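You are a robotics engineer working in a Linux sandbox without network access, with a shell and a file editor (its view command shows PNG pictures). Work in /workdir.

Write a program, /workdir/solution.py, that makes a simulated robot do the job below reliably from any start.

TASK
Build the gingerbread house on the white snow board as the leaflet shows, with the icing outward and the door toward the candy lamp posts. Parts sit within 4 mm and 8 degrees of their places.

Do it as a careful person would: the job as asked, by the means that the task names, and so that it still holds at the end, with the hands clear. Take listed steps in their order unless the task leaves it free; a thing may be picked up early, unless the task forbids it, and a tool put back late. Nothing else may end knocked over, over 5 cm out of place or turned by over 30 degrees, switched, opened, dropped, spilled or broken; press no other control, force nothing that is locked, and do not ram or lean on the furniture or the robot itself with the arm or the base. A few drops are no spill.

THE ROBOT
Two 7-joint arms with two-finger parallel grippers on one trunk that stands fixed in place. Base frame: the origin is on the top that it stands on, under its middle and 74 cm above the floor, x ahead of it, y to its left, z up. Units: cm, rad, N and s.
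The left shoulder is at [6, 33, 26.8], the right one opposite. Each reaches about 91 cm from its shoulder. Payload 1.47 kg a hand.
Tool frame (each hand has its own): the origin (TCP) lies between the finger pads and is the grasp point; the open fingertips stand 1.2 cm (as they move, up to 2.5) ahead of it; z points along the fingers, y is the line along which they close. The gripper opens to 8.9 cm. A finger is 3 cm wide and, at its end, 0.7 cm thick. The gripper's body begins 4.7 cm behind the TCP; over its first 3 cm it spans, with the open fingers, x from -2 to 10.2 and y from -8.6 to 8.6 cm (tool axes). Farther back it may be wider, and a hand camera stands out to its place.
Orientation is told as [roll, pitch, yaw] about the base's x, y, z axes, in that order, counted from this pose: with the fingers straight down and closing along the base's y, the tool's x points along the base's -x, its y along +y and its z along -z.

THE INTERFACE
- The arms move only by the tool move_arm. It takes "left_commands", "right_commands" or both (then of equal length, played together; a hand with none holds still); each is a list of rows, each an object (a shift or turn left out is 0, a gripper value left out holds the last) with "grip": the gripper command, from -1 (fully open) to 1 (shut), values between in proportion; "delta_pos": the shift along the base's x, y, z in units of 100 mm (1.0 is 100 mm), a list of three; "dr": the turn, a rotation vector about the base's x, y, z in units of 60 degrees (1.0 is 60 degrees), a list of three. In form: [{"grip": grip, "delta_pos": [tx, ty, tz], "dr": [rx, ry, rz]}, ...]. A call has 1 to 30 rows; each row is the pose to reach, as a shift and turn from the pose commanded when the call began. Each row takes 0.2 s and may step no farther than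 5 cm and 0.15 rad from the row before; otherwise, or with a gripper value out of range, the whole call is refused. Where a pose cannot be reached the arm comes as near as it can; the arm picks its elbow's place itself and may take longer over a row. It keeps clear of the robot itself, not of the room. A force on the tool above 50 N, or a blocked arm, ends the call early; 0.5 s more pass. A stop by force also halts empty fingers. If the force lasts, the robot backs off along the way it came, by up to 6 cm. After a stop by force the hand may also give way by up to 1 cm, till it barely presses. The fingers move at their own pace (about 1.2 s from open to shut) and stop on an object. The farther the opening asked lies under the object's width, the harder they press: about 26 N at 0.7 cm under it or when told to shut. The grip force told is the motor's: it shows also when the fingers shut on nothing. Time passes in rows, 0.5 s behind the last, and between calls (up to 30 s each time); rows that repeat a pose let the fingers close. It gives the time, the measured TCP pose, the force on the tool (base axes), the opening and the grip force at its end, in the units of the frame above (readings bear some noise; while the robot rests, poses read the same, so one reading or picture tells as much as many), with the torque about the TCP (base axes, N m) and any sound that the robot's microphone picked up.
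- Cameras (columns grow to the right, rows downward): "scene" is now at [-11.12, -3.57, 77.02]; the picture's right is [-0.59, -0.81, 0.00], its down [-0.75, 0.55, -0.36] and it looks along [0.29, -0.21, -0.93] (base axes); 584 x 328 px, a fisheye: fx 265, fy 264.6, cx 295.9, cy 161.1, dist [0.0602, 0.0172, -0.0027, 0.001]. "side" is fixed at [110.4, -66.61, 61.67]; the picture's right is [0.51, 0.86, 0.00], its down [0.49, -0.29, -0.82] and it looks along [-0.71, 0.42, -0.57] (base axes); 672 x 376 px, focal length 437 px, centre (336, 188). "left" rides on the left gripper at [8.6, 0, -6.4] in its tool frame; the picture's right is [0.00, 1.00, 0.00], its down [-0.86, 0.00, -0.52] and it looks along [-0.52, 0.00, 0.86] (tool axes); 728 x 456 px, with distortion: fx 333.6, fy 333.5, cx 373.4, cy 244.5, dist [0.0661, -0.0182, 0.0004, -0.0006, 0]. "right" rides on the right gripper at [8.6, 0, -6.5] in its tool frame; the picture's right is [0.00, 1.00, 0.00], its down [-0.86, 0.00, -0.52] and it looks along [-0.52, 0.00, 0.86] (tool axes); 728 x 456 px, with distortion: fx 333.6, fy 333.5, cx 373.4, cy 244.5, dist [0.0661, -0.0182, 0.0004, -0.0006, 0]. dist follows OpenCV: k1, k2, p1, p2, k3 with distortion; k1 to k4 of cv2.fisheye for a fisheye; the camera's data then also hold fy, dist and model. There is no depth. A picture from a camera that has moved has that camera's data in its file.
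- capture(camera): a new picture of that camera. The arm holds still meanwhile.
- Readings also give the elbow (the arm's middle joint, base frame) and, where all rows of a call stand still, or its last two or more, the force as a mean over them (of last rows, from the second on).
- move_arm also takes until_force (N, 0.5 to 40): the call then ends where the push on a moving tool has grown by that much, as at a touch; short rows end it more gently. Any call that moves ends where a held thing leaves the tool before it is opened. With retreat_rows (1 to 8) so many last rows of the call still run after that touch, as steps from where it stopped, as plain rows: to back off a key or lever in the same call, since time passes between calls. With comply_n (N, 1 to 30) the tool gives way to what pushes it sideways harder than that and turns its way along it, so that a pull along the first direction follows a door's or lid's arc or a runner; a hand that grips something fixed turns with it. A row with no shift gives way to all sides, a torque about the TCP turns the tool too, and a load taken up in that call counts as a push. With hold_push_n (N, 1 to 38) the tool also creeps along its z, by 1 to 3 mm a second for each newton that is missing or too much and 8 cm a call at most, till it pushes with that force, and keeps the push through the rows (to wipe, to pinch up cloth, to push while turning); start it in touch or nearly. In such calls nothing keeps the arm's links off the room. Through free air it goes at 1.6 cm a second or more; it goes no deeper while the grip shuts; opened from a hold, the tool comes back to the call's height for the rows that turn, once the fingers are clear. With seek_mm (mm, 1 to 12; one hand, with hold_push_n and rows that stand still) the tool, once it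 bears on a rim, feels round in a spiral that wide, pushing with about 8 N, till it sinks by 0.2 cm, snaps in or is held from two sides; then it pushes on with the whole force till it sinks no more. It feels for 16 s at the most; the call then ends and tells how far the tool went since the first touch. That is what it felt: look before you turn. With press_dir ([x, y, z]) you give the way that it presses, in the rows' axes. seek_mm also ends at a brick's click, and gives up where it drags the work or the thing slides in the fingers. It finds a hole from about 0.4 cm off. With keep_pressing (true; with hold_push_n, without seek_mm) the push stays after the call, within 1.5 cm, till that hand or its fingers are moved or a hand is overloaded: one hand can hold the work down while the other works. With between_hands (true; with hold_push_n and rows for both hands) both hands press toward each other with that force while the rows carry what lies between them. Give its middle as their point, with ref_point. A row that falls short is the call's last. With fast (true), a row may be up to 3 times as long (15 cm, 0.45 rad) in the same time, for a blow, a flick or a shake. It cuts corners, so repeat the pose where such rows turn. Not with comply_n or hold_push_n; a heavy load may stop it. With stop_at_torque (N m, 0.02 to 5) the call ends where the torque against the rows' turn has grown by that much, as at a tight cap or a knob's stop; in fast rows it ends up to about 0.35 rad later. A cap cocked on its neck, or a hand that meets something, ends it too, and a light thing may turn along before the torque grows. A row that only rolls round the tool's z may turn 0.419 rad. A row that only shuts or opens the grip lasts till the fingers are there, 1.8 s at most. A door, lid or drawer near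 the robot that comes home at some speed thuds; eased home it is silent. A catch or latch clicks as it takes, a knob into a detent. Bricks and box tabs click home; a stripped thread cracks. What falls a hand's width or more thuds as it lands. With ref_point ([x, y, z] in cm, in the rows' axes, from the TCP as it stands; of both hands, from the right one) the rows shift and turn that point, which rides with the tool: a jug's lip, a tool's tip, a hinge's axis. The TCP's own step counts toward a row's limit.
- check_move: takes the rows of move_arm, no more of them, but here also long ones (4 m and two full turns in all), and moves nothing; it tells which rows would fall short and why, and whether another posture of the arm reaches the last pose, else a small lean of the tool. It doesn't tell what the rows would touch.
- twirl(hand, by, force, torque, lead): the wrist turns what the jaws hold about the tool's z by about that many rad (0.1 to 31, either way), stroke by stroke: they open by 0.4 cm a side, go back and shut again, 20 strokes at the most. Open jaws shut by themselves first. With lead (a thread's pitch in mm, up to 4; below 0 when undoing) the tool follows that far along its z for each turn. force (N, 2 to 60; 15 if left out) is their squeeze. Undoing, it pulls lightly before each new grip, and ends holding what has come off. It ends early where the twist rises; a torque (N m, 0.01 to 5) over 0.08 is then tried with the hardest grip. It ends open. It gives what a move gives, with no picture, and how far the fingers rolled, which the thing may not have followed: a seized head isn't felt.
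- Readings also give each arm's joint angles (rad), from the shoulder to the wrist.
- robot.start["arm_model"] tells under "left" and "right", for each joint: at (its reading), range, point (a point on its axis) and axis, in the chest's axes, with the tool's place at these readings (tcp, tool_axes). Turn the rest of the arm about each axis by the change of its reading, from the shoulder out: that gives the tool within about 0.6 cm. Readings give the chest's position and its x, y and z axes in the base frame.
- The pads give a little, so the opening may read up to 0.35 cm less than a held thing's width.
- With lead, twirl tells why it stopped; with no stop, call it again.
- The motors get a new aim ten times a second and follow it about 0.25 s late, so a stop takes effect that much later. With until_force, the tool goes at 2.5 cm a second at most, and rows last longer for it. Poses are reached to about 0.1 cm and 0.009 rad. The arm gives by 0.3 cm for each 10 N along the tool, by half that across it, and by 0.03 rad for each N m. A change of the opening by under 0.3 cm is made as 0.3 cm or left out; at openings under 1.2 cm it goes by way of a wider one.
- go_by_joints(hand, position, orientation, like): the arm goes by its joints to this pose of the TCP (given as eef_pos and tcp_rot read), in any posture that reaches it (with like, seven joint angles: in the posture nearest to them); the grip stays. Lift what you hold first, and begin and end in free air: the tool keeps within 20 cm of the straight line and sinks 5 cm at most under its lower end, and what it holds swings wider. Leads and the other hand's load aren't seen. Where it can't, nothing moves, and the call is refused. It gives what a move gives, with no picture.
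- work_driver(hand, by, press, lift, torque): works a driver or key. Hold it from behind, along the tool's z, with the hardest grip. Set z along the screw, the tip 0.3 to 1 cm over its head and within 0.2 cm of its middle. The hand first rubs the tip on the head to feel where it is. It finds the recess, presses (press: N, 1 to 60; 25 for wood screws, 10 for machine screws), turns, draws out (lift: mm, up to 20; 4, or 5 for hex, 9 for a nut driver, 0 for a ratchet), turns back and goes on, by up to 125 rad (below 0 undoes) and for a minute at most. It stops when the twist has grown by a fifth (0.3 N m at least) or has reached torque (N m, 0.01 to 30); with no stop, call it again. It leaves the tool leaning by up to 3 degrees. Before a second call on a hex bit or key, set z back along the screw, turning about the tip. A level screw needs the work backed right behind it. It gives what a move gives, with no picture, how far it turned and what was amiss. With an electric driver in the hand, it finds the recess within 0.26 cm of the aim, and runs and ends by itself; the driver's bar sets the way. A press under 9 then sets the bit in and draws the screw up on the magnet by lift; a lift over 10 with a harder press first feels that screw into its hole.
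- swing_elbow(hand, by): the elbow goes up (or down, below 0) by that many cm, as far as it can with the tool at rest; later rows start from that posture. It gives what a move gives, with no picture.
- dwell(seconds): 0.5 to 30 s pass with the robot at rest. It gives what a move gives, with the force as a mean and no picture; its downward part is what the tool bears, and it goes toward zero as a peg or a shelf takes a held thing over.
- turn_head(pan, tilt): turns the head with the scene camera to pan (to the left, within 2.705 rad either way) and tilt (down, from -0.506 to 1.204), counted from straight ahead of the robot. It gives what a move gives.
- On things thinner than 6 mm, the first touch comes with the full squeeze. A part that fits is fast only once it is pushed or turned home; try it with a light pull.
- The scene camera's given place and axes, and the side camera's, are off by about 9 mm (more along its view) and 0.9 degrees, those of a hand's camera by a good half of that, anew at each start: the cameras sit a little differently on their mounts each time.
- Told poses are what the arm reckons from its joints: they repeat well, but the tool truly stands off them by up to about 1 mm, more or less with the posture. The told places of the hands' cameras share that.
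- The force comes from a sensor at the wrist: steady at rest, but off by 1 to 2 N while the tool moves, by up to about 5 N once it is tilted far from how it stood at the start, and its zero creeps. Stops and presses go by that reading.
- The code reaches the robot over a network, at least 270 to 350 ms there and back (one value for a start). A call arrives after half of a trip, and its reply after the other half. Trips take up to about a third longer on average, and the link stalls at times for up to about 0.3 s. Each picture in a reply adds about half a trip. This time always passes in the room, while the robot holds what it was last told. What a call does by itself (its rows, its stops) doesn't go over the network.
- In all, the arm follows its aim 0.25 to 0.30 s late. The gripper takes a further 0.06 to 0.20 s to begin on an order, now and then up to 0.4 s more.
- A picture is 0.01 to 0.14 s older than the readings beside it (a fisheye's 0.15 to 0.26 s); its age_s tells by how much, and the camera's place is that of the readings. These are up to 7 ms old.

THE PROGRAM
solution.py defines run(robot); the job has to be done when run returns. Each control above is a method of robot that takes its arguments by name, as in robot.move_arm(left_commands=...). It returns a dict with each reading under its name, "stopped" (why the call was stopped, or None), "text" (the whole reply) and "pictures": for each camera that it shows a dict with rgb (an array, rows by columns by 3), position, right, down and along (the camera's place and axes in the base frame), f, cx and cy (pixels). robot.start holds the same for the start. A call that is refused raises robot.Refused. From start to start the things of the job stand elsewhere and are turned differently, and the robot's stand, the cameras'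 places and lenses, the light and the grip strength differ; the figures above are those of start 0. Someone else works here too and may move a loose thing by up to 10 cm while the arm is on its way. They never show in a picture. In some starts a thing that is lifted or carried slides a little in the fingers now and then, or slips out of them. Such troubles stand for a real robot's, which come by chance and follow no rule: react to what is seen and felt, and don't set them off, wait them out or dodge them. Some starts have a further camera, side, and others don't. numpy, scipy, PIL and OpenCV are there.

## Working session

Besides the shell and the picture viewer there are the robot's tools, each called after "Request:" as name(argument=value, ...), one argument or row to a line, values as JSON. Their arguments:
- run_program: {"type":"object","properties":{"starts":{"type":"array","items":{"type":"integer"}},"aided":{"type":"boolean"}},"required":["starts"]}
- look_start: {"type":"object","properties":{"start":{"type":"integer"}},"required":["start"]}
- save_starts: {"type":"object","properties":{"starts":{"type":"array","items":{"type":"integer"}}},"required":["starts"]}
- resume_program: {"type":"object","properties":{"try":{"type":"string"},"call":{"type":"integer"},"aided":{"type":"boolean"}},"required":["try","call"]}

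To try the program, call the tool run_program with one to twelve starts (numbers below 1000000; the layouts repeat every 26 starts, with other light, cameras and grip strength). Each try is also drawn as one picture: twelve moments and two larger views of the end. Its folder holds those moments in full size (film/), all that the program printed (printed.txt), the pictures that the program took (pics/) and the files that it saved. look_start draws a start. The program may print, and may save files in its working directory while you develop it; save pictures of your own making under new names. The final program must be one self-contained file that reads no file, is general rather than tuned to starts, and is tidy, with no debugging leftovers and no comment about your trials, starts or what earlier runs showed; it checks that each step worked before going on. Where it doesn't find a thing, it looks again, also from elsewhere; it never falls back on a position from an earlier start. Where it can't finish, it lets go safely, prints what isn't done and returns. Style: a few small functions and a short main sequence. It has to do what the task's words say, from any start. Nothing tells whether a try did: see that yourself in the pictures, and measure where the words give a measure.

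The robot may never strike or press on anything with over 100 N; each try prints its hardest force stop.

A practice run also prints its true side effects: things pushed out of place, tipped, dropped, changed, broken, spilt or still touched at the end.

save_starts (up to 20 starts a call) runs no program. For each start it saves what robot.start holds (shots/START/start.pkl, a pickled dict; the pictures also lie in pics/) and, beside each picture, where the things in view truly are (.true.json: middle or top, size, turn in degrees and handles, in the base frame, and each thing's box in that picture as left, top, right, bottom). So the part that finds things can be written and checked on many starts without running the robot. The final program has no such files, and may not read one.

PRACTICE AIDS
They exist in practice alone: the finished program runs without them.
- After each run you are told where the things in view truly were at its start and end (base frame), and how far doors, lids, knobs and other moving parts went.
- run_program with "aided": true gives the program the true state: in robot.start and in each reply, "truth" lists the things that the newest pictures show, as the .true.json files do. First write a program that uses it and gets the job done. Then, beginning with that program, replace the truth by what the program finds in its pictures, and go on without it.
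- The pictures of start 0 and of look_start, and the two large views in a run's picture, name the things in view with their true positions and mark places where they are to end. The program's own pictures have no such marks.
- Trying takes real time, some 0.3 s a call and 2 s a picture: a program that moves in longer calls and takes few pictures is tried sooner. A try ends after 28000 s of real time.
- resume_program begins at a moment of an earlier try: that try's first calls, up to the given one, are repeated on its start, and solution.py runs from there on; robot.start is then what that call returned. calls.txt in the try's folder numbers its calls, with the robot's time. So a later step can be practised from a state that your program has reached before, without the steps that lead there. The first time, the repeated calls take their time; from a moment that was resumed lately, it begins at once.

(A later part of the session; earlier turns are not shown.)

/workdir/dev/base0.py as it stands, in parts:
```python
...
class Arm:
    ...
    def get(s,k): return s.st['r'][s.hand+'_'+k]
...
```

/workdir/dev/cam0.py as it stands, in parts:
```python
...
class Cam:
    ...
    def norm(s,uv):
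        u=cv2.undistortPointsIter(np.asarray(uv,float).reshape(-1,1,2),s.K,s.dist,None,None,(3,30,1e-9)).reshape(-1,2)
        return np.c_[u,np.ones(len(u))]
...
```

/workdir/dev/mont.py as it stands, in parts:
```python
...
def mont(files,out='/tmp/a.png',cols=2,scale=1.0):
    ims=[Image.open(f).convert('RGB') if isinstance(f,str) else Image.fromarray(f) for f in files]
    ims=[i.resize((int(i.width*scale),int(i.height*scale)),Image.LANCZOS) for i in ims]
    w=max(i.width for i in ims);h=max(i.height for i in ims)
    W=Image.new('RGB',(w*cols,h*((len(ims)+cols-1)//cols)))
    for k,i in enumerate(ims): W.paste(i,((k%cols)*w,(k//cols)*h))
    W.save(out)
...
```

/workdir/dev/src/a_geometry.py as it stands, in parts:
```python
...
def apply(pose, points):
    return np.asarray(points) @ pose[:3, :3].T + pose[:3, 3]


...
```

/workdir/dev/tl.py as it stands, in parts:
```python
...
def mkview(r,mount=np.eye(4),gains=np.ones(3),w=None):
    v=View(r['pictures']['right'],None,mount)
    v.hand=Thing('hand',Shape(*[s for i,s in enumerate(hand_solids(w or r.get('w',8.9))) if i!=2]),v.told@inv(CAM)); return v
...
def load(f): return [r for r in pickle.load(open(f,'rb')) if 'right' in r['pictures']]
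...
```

View /workdir/start0/pics/000_scene.png

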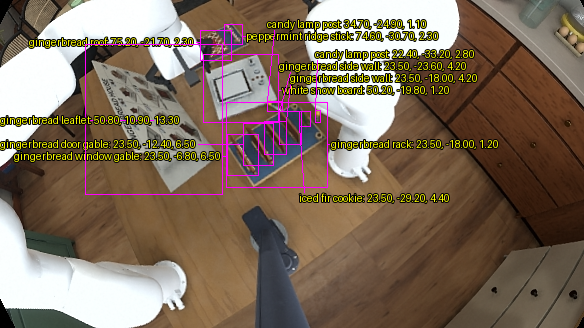

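```bash
cd /workdir/dev; cat base0.py exp3.py exp4.py mont.py; cat kin.py | head -60; ls ../runs/009_start0 ../runs/009_start0/pics
```

```text
import numpy as np, pickle
from scipy.spatial.transform import Rotation as Rot
R0=np.diag([-1.,1,-1])
D=np.radians
def rpy(r,p,y): return Rot.from_euler('xyz',[r,p,y]).as_matrix()@R0
class Arm:
    def __init__(s,robot,hand,state):
        s.robot=robot; s.hand=hand; s.st=state
        start=robot.start
        m=start['arm_model'][hand]; c=np.array(start['chest position'])
        s.at=np.array(m['at']); s.rng=np.array(m['range']); s.pt=np.array(m['point'])+c
        s.ax=np.array(m['axis']); s.ax/=np.linalg.norm(s.ax,axis=1)[:,None]
        s.tcp=np.array(m['tcp'])+c; s.R=np.array(m['tool_axes']).T
    def fk(s,q):
        R=np.eye(3); t=np.zeros(3); P=[];A=[]
        for i in range(7):
            p=R@s.pt[i]+t; a=R@s.ax[i]; P.append(p);A.append(a)
            Q=Rot.from_rotvec(a*(q[i]-s.at[i])).as_matrix()
            R=Q@R; t=Q@(t-p)+p
        return R@s.tcp+t,R@s.R,np.array(P),np.array(A)
    def get(s,k): return s.st['r'][s.hand+'_'+k]
    def pose(s): return np.array(s.get('eef_pos')),rpy(*s.get('tcp_rot'))
    def rows(s,p,R,step=3.,rstep=.12,grip=None,rv=None):
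        p0,Q=s.pose(); d=np.array(p)-p0
        if rv is None: rv=Rot.from_matrix(R@Q.T).as_rotvec()
        n=int(max(1,np.ceil(np.linalg.norm(d)/step),np.ceil(np.linalg.norm(rv)/rstep)))
        rows=[{'delta_pos':list(d*k/n/10),'dr':list(rv*k/n/D(60))} for k in range(1,n+1)]
        if grip is not None:
            for r in rows: r['grip']=grip
        return rows
    def go(s,p,R,**k):
        kw={a:k.pop(a) for a in ('until_force',) if a in k}
        while True:
            rows=s.rows(p,R,**k)
            r=s.robot.move_arm(**{s.hand+'_commands':rows[:30]},**kw); s.st['r']=r
            if len(rows)<=30 or r['stopped']: break
        pp,Q=s.pose()
        print(s.hand,'go',np.round(p,2),'err',np.round(pp-p,2),np.round(Rot.from_matrix(Q@R.T).as_rotvec(),3),r['stopped'],s.get('joint angles'),s.get('contact_force'),r['t'])
        return r
    def joints(s,p,R,like=None):
        e=Rot.from_matrix(R@R0).as_euler('xyz')
        kw={} if like is None else {'like':[float(v) for v in like]}
        try: r=s.robot.go_by_joints(hand=s.hand,position=[float(v) for v in p],orientation=[float(v) for v in e],**kw)
        except s.robot.Refused as ex:
            print('refused',ex); return None
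        s.st['r']=r
        pp,Q=s.pose()
        print(s.hand,'joints',np.round(p,2),'err',np.round(pp-p,2),np.round(Rot.from_matrix(Q@R.T).as_rotvec(),3),r['stopped'],s.get('joint angles'),r['t'])
        return r
LOG=[]
def cap(robot,cam,tag=''):
    r=robot.capture(camera=cam); r=dict(r); r['tag']=tag; LOG.append(r); return r
def save(): pickle.dump(LOG,open('log.pkl','wb'))
def camview(target,dist,yaw,pitch):
    # tool pose whose camera looks at target from dist; pitch: extra tilt toward the camera's forward direction
    R=rpy(0,-D(pitch),D(yaw)); al=R@np.array([-.52,0,.854])
    c=np.array(target)-al*dist
    return c-R@np.array([8.6,0,-6.5]),R
def T(p,R): M=np.eye(4); M[:3,:3]=R; M[:3,3]=p; return M
def Rz(d): return Rot.from_euler('z',d,degrees=True).as_matrix()
def Ry(d): return Rot.from_euler('y',d,degrees=True).as_matrix()
def g(w): return float(np.clip(1-2*w/8.9,-1,1))
def run(robot):
    st={'r':robot.start}
    L=Arm(robot,'left',st); A=Arm(robot,'right',st)
    def truth(tag):
        r=cap(robot,'side',tag); return r['truth']
    def find(tr,n): return sorted([t for t in tr if n in t['name']],key=lambda t:-t['centre'][1])
    def show(tr,n):
        print('   TRUE',[(t['name'][-8:],t['centre'],t['yaw'],t['tilt']) for t in tr if n in t['name']])
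    def grip(w):
        r=robot.move_arm(right_commands=[{'grip':g(w)}]); st['r']=r; print('grip',w,r['right_grip_width'],r['right_finger_force'],r['right_contact_force'],r['stopped'])
    def fine(p,R):
        for i in range(1):
            A.go(p,R); pp,Q=A.pose()
            if np.linalg.norm(pp-p)<.03 and np.linalg.norm(Rot.from_matrix(Q@R.T).as_rotvec())<.003: break
    def turn(p,R):
        p0,Q=A.pose(); q7=A.get('joint angles')[6]
        rv=Rot.from_matrix(R@Q.T).as_rotvec()
        if abs(rv[2])>1.2:
            y0=np.arctan2(-Q[1,0],-Q[0,0]); y1=np.arctan2(-R[1,0],-R[0,0]); daz=np.arctan2(p[1]+33,p[0]-6)-np.arctan2(p0[1]+33,p0[0]-6)
            d=min([y1-y0+k*2*np.pi for k in (-1,0,1)],key=lambda d:abs(q7+daz-d))
            A.go((p0+p)/2,Rot.from_rotvec([0,0,d/2]).as_matrix()@Q)
        A.go(p,R)
    p,R=L.pose(); L.go([p[0],p[1],40],R); L.go([30,30,42],R)
    p,R=A.pose(); A.go([p[0],p[1],35],R)
    A.joints([45,-25,32],rpy(0,0,D(90)),[.2,0,0,1.8,0,1.2,1.77])
    for yaw,pt,d in ((90,-20,28),(170,-5,26),(260,-10,26)):
        A.go(*camview([50,-19,1],d,yaw,pt)); cap(robot,'right','board')
    up=np.array([0,0,1.])
    for name,h,dy,pyaw,pitch,loc in (('window gable',10,180,360,0,(0,7.9)),('door gable',10,0,180,0,(0,-2.9)),('side wall',6.3,90,180,10,(5.15,2.5)),('side wall',6.3,-90,180,15,(-5.15,2.5))):
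        tr=truth('pre '+name); t=[t for t in find(tr,name) if t['centre'][0]<34][0]
        R=rpy(0,-D(pitch),D(pyaw+t['yaw'])); p=np.array([*t['centre'][:2],1+h])
        turn(np.array([*p[:2],22]),R); grip(2.4); cap(robot,'right','hover '+name)
        tr=truth('hover '+name); t=[t for t in find(tr,name) if t['centre'][0]<34][0]; show(tr,'')
        R=rpy(0,-D(pitch),D(pyaw+t['yaw'])); p=np.array([*t['centre'][:2],1+h])
        fine(p+up*5,R); A.go(p,R,until_force=6); grip(0.2); cap(robot,'right','grasp '+name)
        O=T([*t['centre'][:2],1],Rz(t['yaw'])); G=np.linalg.inv(O)@T(*A.pose())
        A.go(p+up*(12.5),R); cap(robot,'right','lift '+name); tr=truth('lift'); show(tr,name)
        b=find(tr,'snow')[0]; B=T([*b['centre'][:2],1.2],Rz(b['yaw'])); P=B@T([*loc,0],Rz(dy))@G
        turn(P[:3,3]+up*12.5,P[:3,:3]); cap(robot,'right','carried '+name)
        tr=truth('carried'); show(tr,name); show(tr,'snow')
        b=find(tr,'snow')[0]; B=T([*b['centre'][:2],1.2],Rz(b['yaw'])); P=B@T([*loc,0],Rz(dy))@G
        p,R=P[:3,3],P[:3,:3]; print('goal',(B@T([*loc,0],Rz(dy)))[:3,3])
        if 'side' in name: fine(p+up*7,R); cap(robot,'right','high '+name)
        A.go(p+up*2,R,until_force=4,step=.5); fine(p+up*2,R); cap(robot,'right','above '+name)
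        A.go(p-up*.1,R,until_force=4,step=.15); cap(robot,'right','in '+name); show(truth('in'),name)
        grip(2.0); pp,Q=A.pose(); A.go(pp+up*10,Q); cap(robot,'right','done '+name); show(truth('done'),name)
    for side in (1,-1):
        tr=truth('pre roof'); t=[t for t in find(tr,'gingerbread roof') if t['centre'][2]<4][-1]
        R=rpy(0,D(15),D(180+t['yaw']-90)); p=np.array([*t['centre'][:2],1.7+.45])-R[:,2]*2.45
        turn(np.array([p[0]-6,p[1],22]),R); grip(4); A.go(p+[-2,0,8],R); cap(robot,'right','hover roof')
        tr=truth('pre roof'); t=[t for t in find(tr,'gingerbread roof') if t['centre'][2]<4][-1]; show(tr,'')
        R=rpy(0,D(15),D(180+t['yaw']-90)); p=np.array([*t['centre'][:2],1.7+.55])-R[:,2]*2.45
        A.go(p+up*3,R); A.go(p,R,until_force=5,step=.5); grip(1.45); cap(robot,'right','grasp roof')
        O=T([*t['centre'][:2],1],Rz(t['yaw'])); G=np.linalg.inv(O)@T(*A.pose())
        A.go(p+[-1,0,4],R); A.go([p[0]-6,p[1],22],R); cap(robot,'right','lift roof'); tr=truth('lift'); show(tr,'d roof')
        b=find(tr,'snow')[0]; B=T([*b['centre'][:2],1.2],Rz(b['yaw']))
        S=B@T([0,2.5,11],Ry(40*side))@T([4.35*side,0,0],np.eye(3)); P=S@T([0,0,0],Rz(0))@G
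        p,R=P[:3,3],P[:3,:3]; n=S[:3,2]
        turn(p+n*1+up*6,R); cap(robot,'right','carried roof'); show(truth('carried'),'d roof')
        fine(p+n*2,R); cap(robot,'right','above roof')
        A.go(p-n*.4,R,until_force=3,step=.15); cap(robot,'right','in roof'); show(truth('in'),'d roof'); print('goal',S[:3,3]+n*1.25)
        grip(4); pp,Q=A.pose(); A.go(pp-Q[:,2]*2.5,Q); A.go(pp-Q[:,2]*2.5+[-2,0,3],Q); cap(robot,'right','done roof'); show(truth('done'),'d roof')
        A.go([50,-20,28],rpy(0,0,D(90)))
    tr=truth('pre stick'); t=find(tr,'stick')[0]
    R=rpy(0,D(0),D(180+t['yaw']-90)); p=np.array([*t['centre'][:2],1.5])-R[:,2]*2.45
    turn(np.array([p[0]-3,p[1],22]),R); grip(3); A.go(p+up*8,R); cap(robot,'right','hover stick')
    tr=truth('pre stick'); t=find(tr,'stick')[0]; show(tr,'')
    R=rpy(0,D(0),D(180+t['yaw']-90)); p=np.array([*t['centre'][:2],1.9])-R[:,2]*2.45
    A.go(p+up*3,R); A.go(p,R,until_force=5,step=.5); grip(0.7); cap(robot,'right','grasp stick')
    O=T(t['centre'],Rz(t['yaw'])); G=np.linalg.inv(O)@T(*A.pose())
    A.go([p[0],p[1],10],R);A.go([p[0]-4,p[1],22],R); cap(robot,'right','lift stick'); tr=truth('lift'); show(tr,'stick')
    b=find(tr,'snow')[0]; B=T([*b['centre'][:2],1.2],Rz(b['yaw'])); P=B@T([0,2.5,11.6],np.eye(3))@G
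    p,R=P[:3,3],P[:3,:3]; turn(p+up*6,R); fine(p+up*2,R); cap(robot,'right','above stick')
    A.go(p-up*.4,R,until_force=2,step=.15); cap(robot,'right','in stick'); show(truth('in'),'stick')
    grip(2.5); pp,Q=A.pose(); A.go(pp+up*8,Q); cap(robot,'right','done stick'); show(truth('done'),'')
    A.go(*camview([50,-19,6],24,90,25)); cap(robot,'right','house')
    A.go(*camview([50,-19,6],26,170,5)); cap(robot,'right','house')
    A.go(*camview([50,-19,6],26,250,0)); cap(robot,'right','house')
_run=run
def run(robot):
    import sys
    o=sys.stdout; sys.stdout=open('out.txt','w')
    try: _run(robot)
    except Exception as e:
        import traceback; traceback.print_exc()
    sys.stdout.close(); sys.stdout=o
    for r in LOG: r['pictures']={k:v for k,v in r['pictures'].items() if k!='side'}
    save()
def Rz(d): return Rot.from_euler('z',d,degrees=True).as_matrix()
def g(w): return float(np.clip(1-2*w/8.9,-1,1))
def run(robot):
    st={'r':robot.start}
    L=Arm(robot,'left',st); A=Arm(robot,'right',st)
    p,R=L.pose(); L.go([p[0],p[1],40],R); L.go([30,30,42],R)
    p,R=A.pose(); A.go([p[0],p[1],35],R)
    A.joints([45,-25,32],rpy(0,0,D(90)),[.2,0,0,1.8,0,1.2,1.77])
    def shot(tag):
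        r=cap(robot,'right',tag); r['tcp']=A.pose(); r['w']=A.get('grip_width'); return r
    for tg,yaw,pt,d in (((70,-13,0),70,-10,40),((50,-19,0),100,-10,30),((24,-18,0),130,0,36),((18,-21,0),200,-15,36),((50,-19,0),190,-15,28),((42,-21,0),260,-10,32),((70,-15,0),290,-15,38)):
        A.go(*camview(tg,d,yaw,pt)); r=shot('survey')
    tr=robot.capture(camera='side')['truth']
    A.go([45,-22,25],rpy(0,0,D(200)))
    for t in sorted([t for t in tr if 'lamp' in t['name']],key=lambda t:-t['centre'][0]):
        c=np.array(t['centre']); az=np.degrees(np.arctan2(c[1]+33,c[0]-6))
        A.go(*camview(c,24,az+180,0)); shot('lamp')
        A.go(*camview(c,22,az+140,0)); shot('lamp')
    A.go([45,-30,32],rpy(0,0,D(90)))
    if robot.start['right_eef_pos'][0]==40.1:
        L.go([45,-5,42],rpy(0,0,0)); L.go([45,-8,28],rpy(0,0,0))
        A.go([45,-34,40],rpy(0,-D(59),D(90)))
        for yaw in (0,90):
            L.go([45,-8,28],rpy(0,0,D(yaw)))
            for w in (8.9,2.5,.7):
                st['r']=robot.move_arm(left_commands=[{'grip':g(w)}]); r=shot('hand'); r['left']=L.pose(); r['lw']=L.get('grip_width')
_run=run
def run(robot):
    import sys
    o=sys.stdout; sys.stdout=open('out.txt','w')
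    try: _run(robot)
    except Exception as e:
        import traceback; traceback.print_exc(file=sys.stdout)
    sys.stdout.close(); sys.stdout=o
    save()
import sys
from PIL import Image
def mont(files,out='/tmp/a.png',cols=2,scale=1.0):
    ims=[Image.open(f).convert('RGB') if isinstance(f,str) else Image.fromarray(f) for f in files]
    ims=[i.resize((int(i.width*scale),int(i.height*scale)),Image.LANCZOS) for i in ims]
    w=max(i.width for i in ims);h=max(i.height for i in ims)
    W=Image.new('RGB',(w*cols,h*((len(ims)+cols-1)//cols)))
    for k,i in enumerate(ims): W.paste(i,((k%cols)*w,(k//cols)*h))
    W.save(out)
if __name__=='__main__':
    mont(sys.argv[4:],sys.argv[1],int(sys.argv[2]),float(sys.argv[3]))
import numpy as np, pickle
from scipy.spatial.transform import Rotation as Rot
R0=np.diag([-1.,1,-1])
def rpy(r,p,y): return Rot.from_euler('xyz',[r,p,y]).as_matrix()@R0
class Arm:
    def __init__(s,start,hand):
        m=start['arm_model'][hand]; c=np.array(start['chest position'])
        s.at=np.array(m['at']); s.rng=np.array(m['range']); s.pt=np.array(m['point'])+c
        s.ax=np.array(m['axis']); s.ax/=np.linalg.norm(s.ax,axis=1)[:,None]
        s.tcp=np.array(m['tcp'])+c; s.R=np.array(m['tool_axes']).T
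    def fk(s,q):
        R=np.eye(3); t=np.zeros(3); P=[];A=[]
        for i in range(7):
            p=R@s.pt[i]+t; a=R@s.ax[i]; P.append(p);A.append(a)
            Q=Rot.from_rotvec(a*(q[i]-s.at[i])).as_matrix()
            R=Q@R; t=Q@(t-p)+p
        return R@s.tcp+t,R@s.R,np.array(P),np.array(A)
    def ik(s,p,R,q0,n=200):
        q=np.array(q0,float); q0=q.copy()
        for i in range(n):
            x,Q,P,A=s.fk(q)
            e=np.r_[(p-x)/30,Rot.from_matrix(R@Q.T).as_rotvec()]
            J=np.vstack([np.cross(A,x-P).T/30,A.T])
            Jp=J.T@np.linalg.inv(J@J.T+1e-4*np.eye(6))
            dq=Jp@e
            if i<n-40: dq+=(np.eye(7)-Jp@J)@(np.array([0,0,-q[2],0,-q[4]*.0,0,0]))*.2
            dq*=min(1,.2/np.abs(dq).max()) if np.abs(dq).max()>0 else 1
            q=np.clip(q+dq,s.rng[:,0]+.02,s.rng[:,1]-.02)
        return q,np.linalg.norm(e[:3])*30,np.linalg.norm(e[3:])
if __name__=='__main__':
    np.set_printoptions(precision=2,suppress=True)
    st=pickle.load(open('../shots/0/start.pkl','rb'))
    a=Arm(st,'right'); l=Arm(st,'left')
    print(a.fk(np.zeros(7))); print(l.fk(np.zeros(7)))
    for p in [(23.5,-6.8,11),(23.5,-29.2,7),(23.5,-29.2,20),(30,-30,5),(17,-30,7),(12,-22,6),(50,-18,12),(72.5,-29,4),(76,-10,4),(72.5,-8.6,4),(72.5,-8.6,12)]:
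        az=np.arctan2(p[1]+33,p[0]-6)
        q,e,r=a.ik(np.array(p),rpy(0,0,np.pi),[az,0,0,1.2,0,1.2,az]); print(p,q,round(e,2),round(r,3))
../runs/009_start0:
calls.txt
film
film.png
log.pkl
out.txt
pics
printed.txt
solution.py

../runs/009_start0/pics:
000_left.json
000_left.png
000_right.json
000_right.png
000_scene.json
000_scene.png
000_side.json
000_side.png
008_right.json
008_right.png
010_right.json
010_right.png
013_right.json
013_right.png
015_right.json
015_right.png
018_right.json
018_right.png
020_right.json
020_right.png
023_right.json
023_right.png
024_side.json
024_side.png
028_right.json
028_right.png
030_right.json
030_right.png
032_right.json
032_right.png
035_right.json
035_right.png
044_right.json
044_right.png
047_right.json
047_right.png
049_right.json
049_right.png
053_right.json
053_right.png
055_right.json
055_right.png
058_right.json
058_right.png
```

```bash
cd /workdir/dev; python3 - <<'E'
from tl import *
L=load('../runs/009_start0/log.pkl')
mont([r['pictures']['right']['rgb'] for r in L[:8]],'/tmp/a.png',2,1.0)
print(L[0]['truth'][0]); print(L[0].keys()); print({k:v for k,v in L[0]['pictures']['right'].items() if k!='rgb'})
E
```

```text
{'name': 'white snow board', 'centre': [50.2, -19.8, 1.2], 'size': [23.0, 21.0, 2.4], 'yaw': -14.0, 'tilt': 0, 'foot_top_z': [0.0, 2.4]}
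dict_keys(['stopped', 'text', 'taken', 'truth', 'pictures', 'tag', 'tcp', 'w'])
{'position': array([ 64.97, -26.63,  37.25]), 'right': array([-0.94,  0.34, -0.  ]), 'down': array([0.32, 0.88, 0.36]), 'along': array([ 0.13,  0.34, -0.93]), 'f': 333.6, 'cx': 373.4, 'cy': 244.5, 'fy': 333.5, 'dist': array([ 0.07, -0.02,  0.  , -0.  ,  0.  ]), 'model': 'radial', 'age_s': 0.097}
```

View /tmp/a.png

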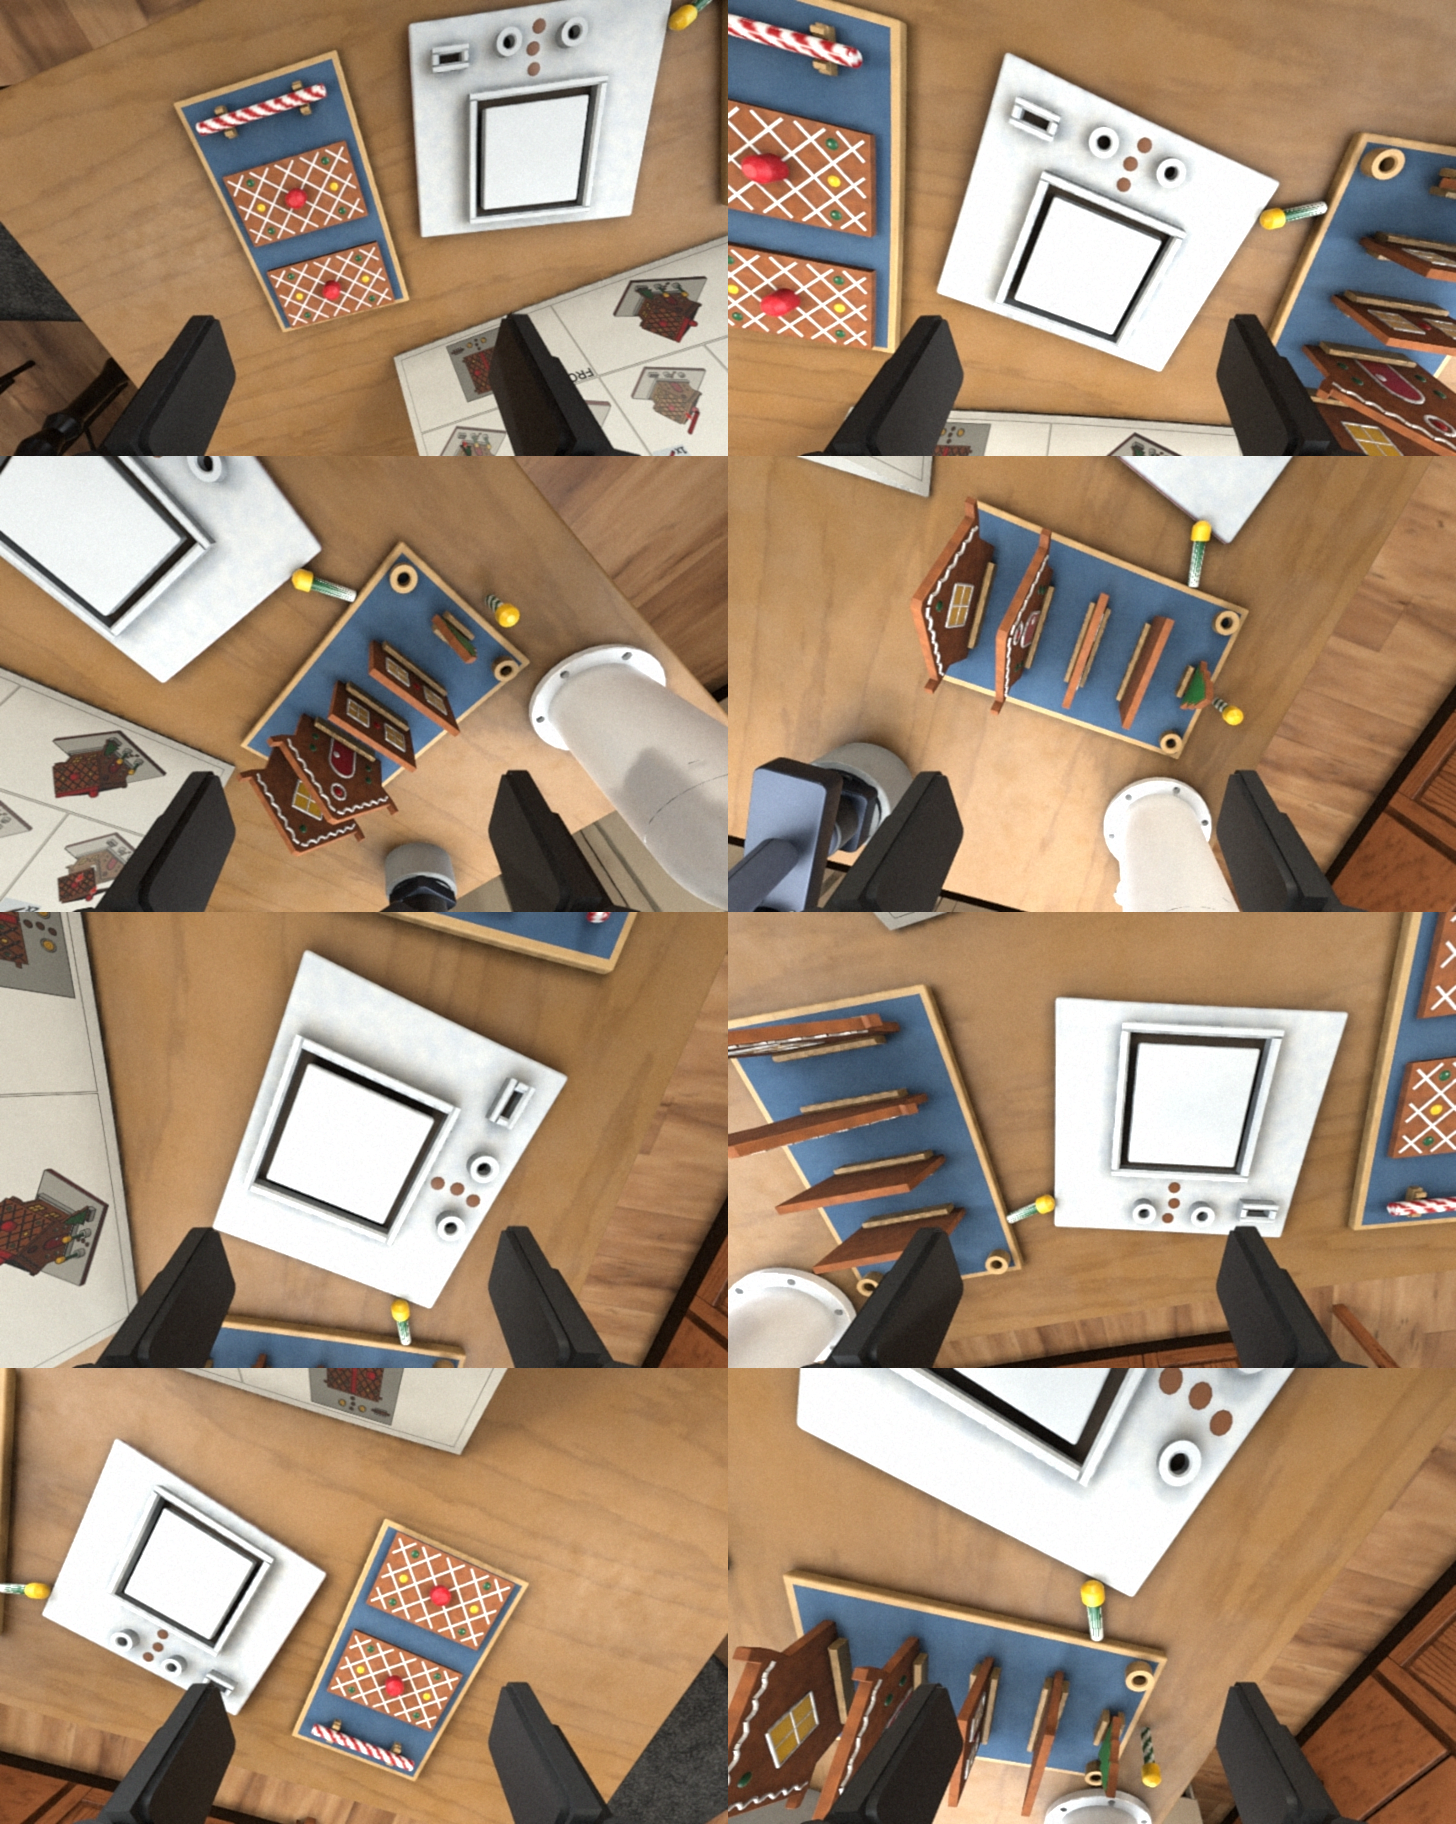

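```bash
cd /workdir/dev; python3 - <<'E'
from tl import *
L=load('../runs/009_start0/log.pkl'); V=[mkview(r) for r in L[:7]]
pal={WHITE:(255,255,255),DARK:(0,0,0),GINGER:(150,80,20),BLUE:(0,0,255),RED:(255,0,0),YELLOW:(255,255,0),GREEN:(0,255,0)}
ims=[]
for v in V:
    im=np.full(v.rgb.shape,128,np.uint8)
    for k,c in pal.items(): im[v.classes&k>0]=c
    ims.append(im)
    m=cv2.morphologyEx(v.classes&RED,cv2.MORPH_CLOSE,np.ones((3,3),np.uint8)); _,_,st,c=cv2.connectedComponentsWithStats(m)
    print([(int(a),cc.round().tolist()) for a,cc in zip(st[1:,4],c[1:]) if a>150], (st[1:,4]>25).sum())
mont([ims[i] for i in (0,1,3,6)],'/tmp/a.png',2,1.0)
E
```

```text
[(242, [217.0, 124.0]), (357, [296.0, 198.0]), (281, [331.0, 290.0]), (188, [685.0, 327.0])] 15
[(294, [25.0, 30.0]), (251, [51.0, 37.0]), (279, [77.0, 43.0]), (283, [110.0, 54.0]), (1138, [37.0, 168.0]), (802, [52.0, 302.0]), (828, [665.0, 381.0])] 12
[(554, [342.0, 303.0]), (239, [82.0, 335.0])] 9
[] 1
[] 6
[(172, [715.0, 290.0])] 3
[(353, [440.0, 227.0]), (321, [394.0, 318.0])] 12
```

View /tmp/a.png

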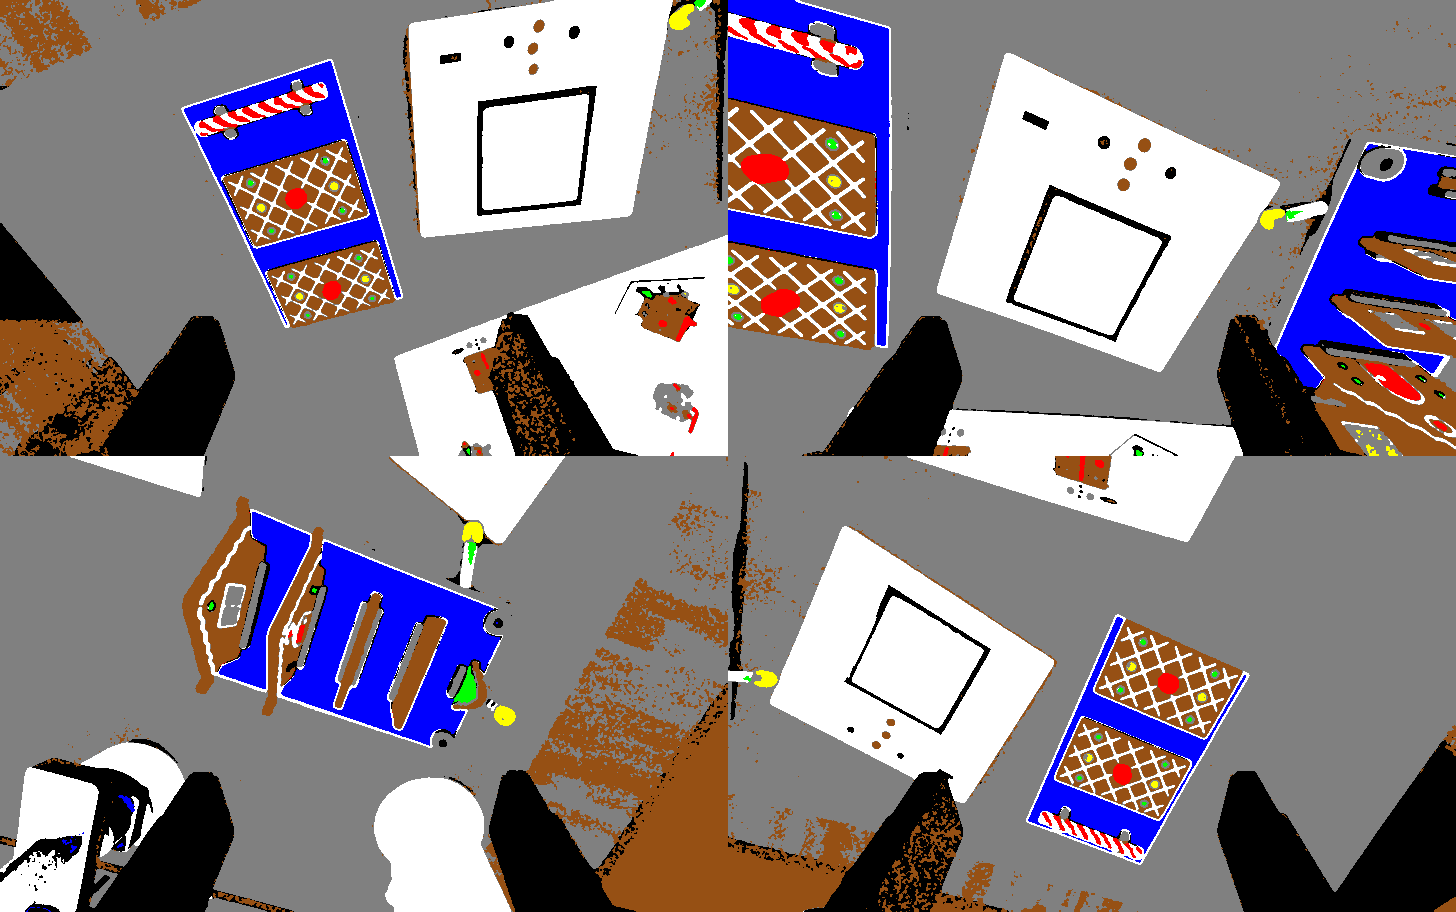

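```bash
cd /workdir/dev; python3 - <<'E'
from tl import *
for f in sorted(glob.glob('../runs/007*/log.pkl')):
    A=pickle.load(open(f,'rb')); out=[]
    ref=None
    for r in A:
        if 'right' not in r['pictures']: continue
        tag=r['tag']; k=tag.split()[0]
        if k not in('grasp','lift','carried','high','above'): continue
        nm={'roof':'gingerbread roof'}.get(' '.join(tag.split()[1:]),' '.join(tag.split()[1:]))
        P=mkview(r).hand.pose
        c=[t for t in r['truth'] if nm in t['name'] and 'board' not in t['name']]
        if not c: continue
        t=min(c,key=lambda t:norm(np.array(t['centre'])-P[:3,3])); p=apply(inv(P),t['centre'])
        if k=='grasp': ref=p; last=p; continue
        if ref is not None and norm(p-last)>.17: out.append(f"{tag}:{(p-last).round(1)} g={(-P[2,:3]).round(1)} tilt{t['tilt']}")
        last=p
    print(f[8:20],*out,sep='\n    ')
E
```

```text
007_start100
    carried window gable:[ 0.1 -0.1  0.6] g=[ 0. -0.  1.] tilt0
    carried roof:[-0.1  0.2  0.1] g=[-0.2 -0.6  0.7] tilt40
    carried roof:[-0.2  0.1 -0. ] g=[-0.2  0.6  0.7] tilt40
    above stick:[-0.1  0.2  0.1] g=[0. 0. 1.] tilt90
007_start101
    carried door gable:[-0.1  0.1 -0.1] g=[ 0. -0.  1.] tilt1
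    lift side wall:[0.1 0.  0.5] g=[0.2 0.  1. ] tilt1
007_start102
    lift window gable:[-0.1  0.   0.4] g=[-0. -0.  1.] tilt0
    lift side wall:[ 0.5 -0.1  2.1] g=[0.3 0.  1. ] tilt2
    lift roof:[-14.7   0.2   5.5] g=[-0.3 -0.   1. ] tilt40
    carried roof:[ 13.2 -12.3   5.3] g=[-0.2  0.6  0.7] tilt40
    above roof:[ 0.8 -3.8 -3.5] g=[-0.2  0.6  0.7] tilt40
007_start103
007_start104
007_start105
    carried side wall:[0.  0.  0.3] g=[0.2 0.  1. ] tilt1
    carried side wall:[0.2 0.  0.6] g=[0.3 0.  1. ] tilt2
    carried roof:[-2.7 -2.8 10.3] g=[-0.2  0.6  0.7] tilt40
    above roof:[ 1.  -3.8 -3.4] g=[-0.2  0.6  0.7] tilt40
    above stick:[ 0.2 -0.   0. ] g=[ 0. -0.  1.] tilt90
007_start106
007_start107
007_start108
    above stick:[-0.1  0.1  0.1] g=[-0. -0.  1.] tilt90
007_start109
    carried roof:[ 0.1 -0.1 -0.1] g=[-0.2  0.6  0.7] tilt40
007_start110
    carried roof:[-3.3 -1.2 14.7] g=[-0.3 -0.   1. ] tilt5
    above roof:[  1.1 -10.7 -13.4] g=[-0.2 -0.6  0.7] tilt5
    lift roof:[0.2 0.  0.1] g=[-0.3 -0.   1. ] tilt37
    above stick:[-0.  -0.2  0. ] g=[-0.  0.  1.] tilt90
007_start111
    carried window gable:[-0.  -0.2  0.6] g=[-0.  0.  1.] tilt0
    carried side wall:[0.1 0.1 0.2] g=[ 0.2 -0.   1. ] tilt1
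    carried roof:[-0.2  0.1 -0.1] g=[-0.2 -0.6  0.8] tilt36
    lift roof:[-13.6   8.    5.6] g=[-0.3 -0.   1. ] tilt40
    carried roof:[ 10.8 -10.7   4.8] g=[-0.2  0.6  0.7] tilt40
    above roof:[ 1.1 -3.8 -3.5] g=[-0.2  0.6  0.7] tilt40
    above stick:[-0.2  0.  -0. ] g=[ 0. -0.  1.] tilt90
```

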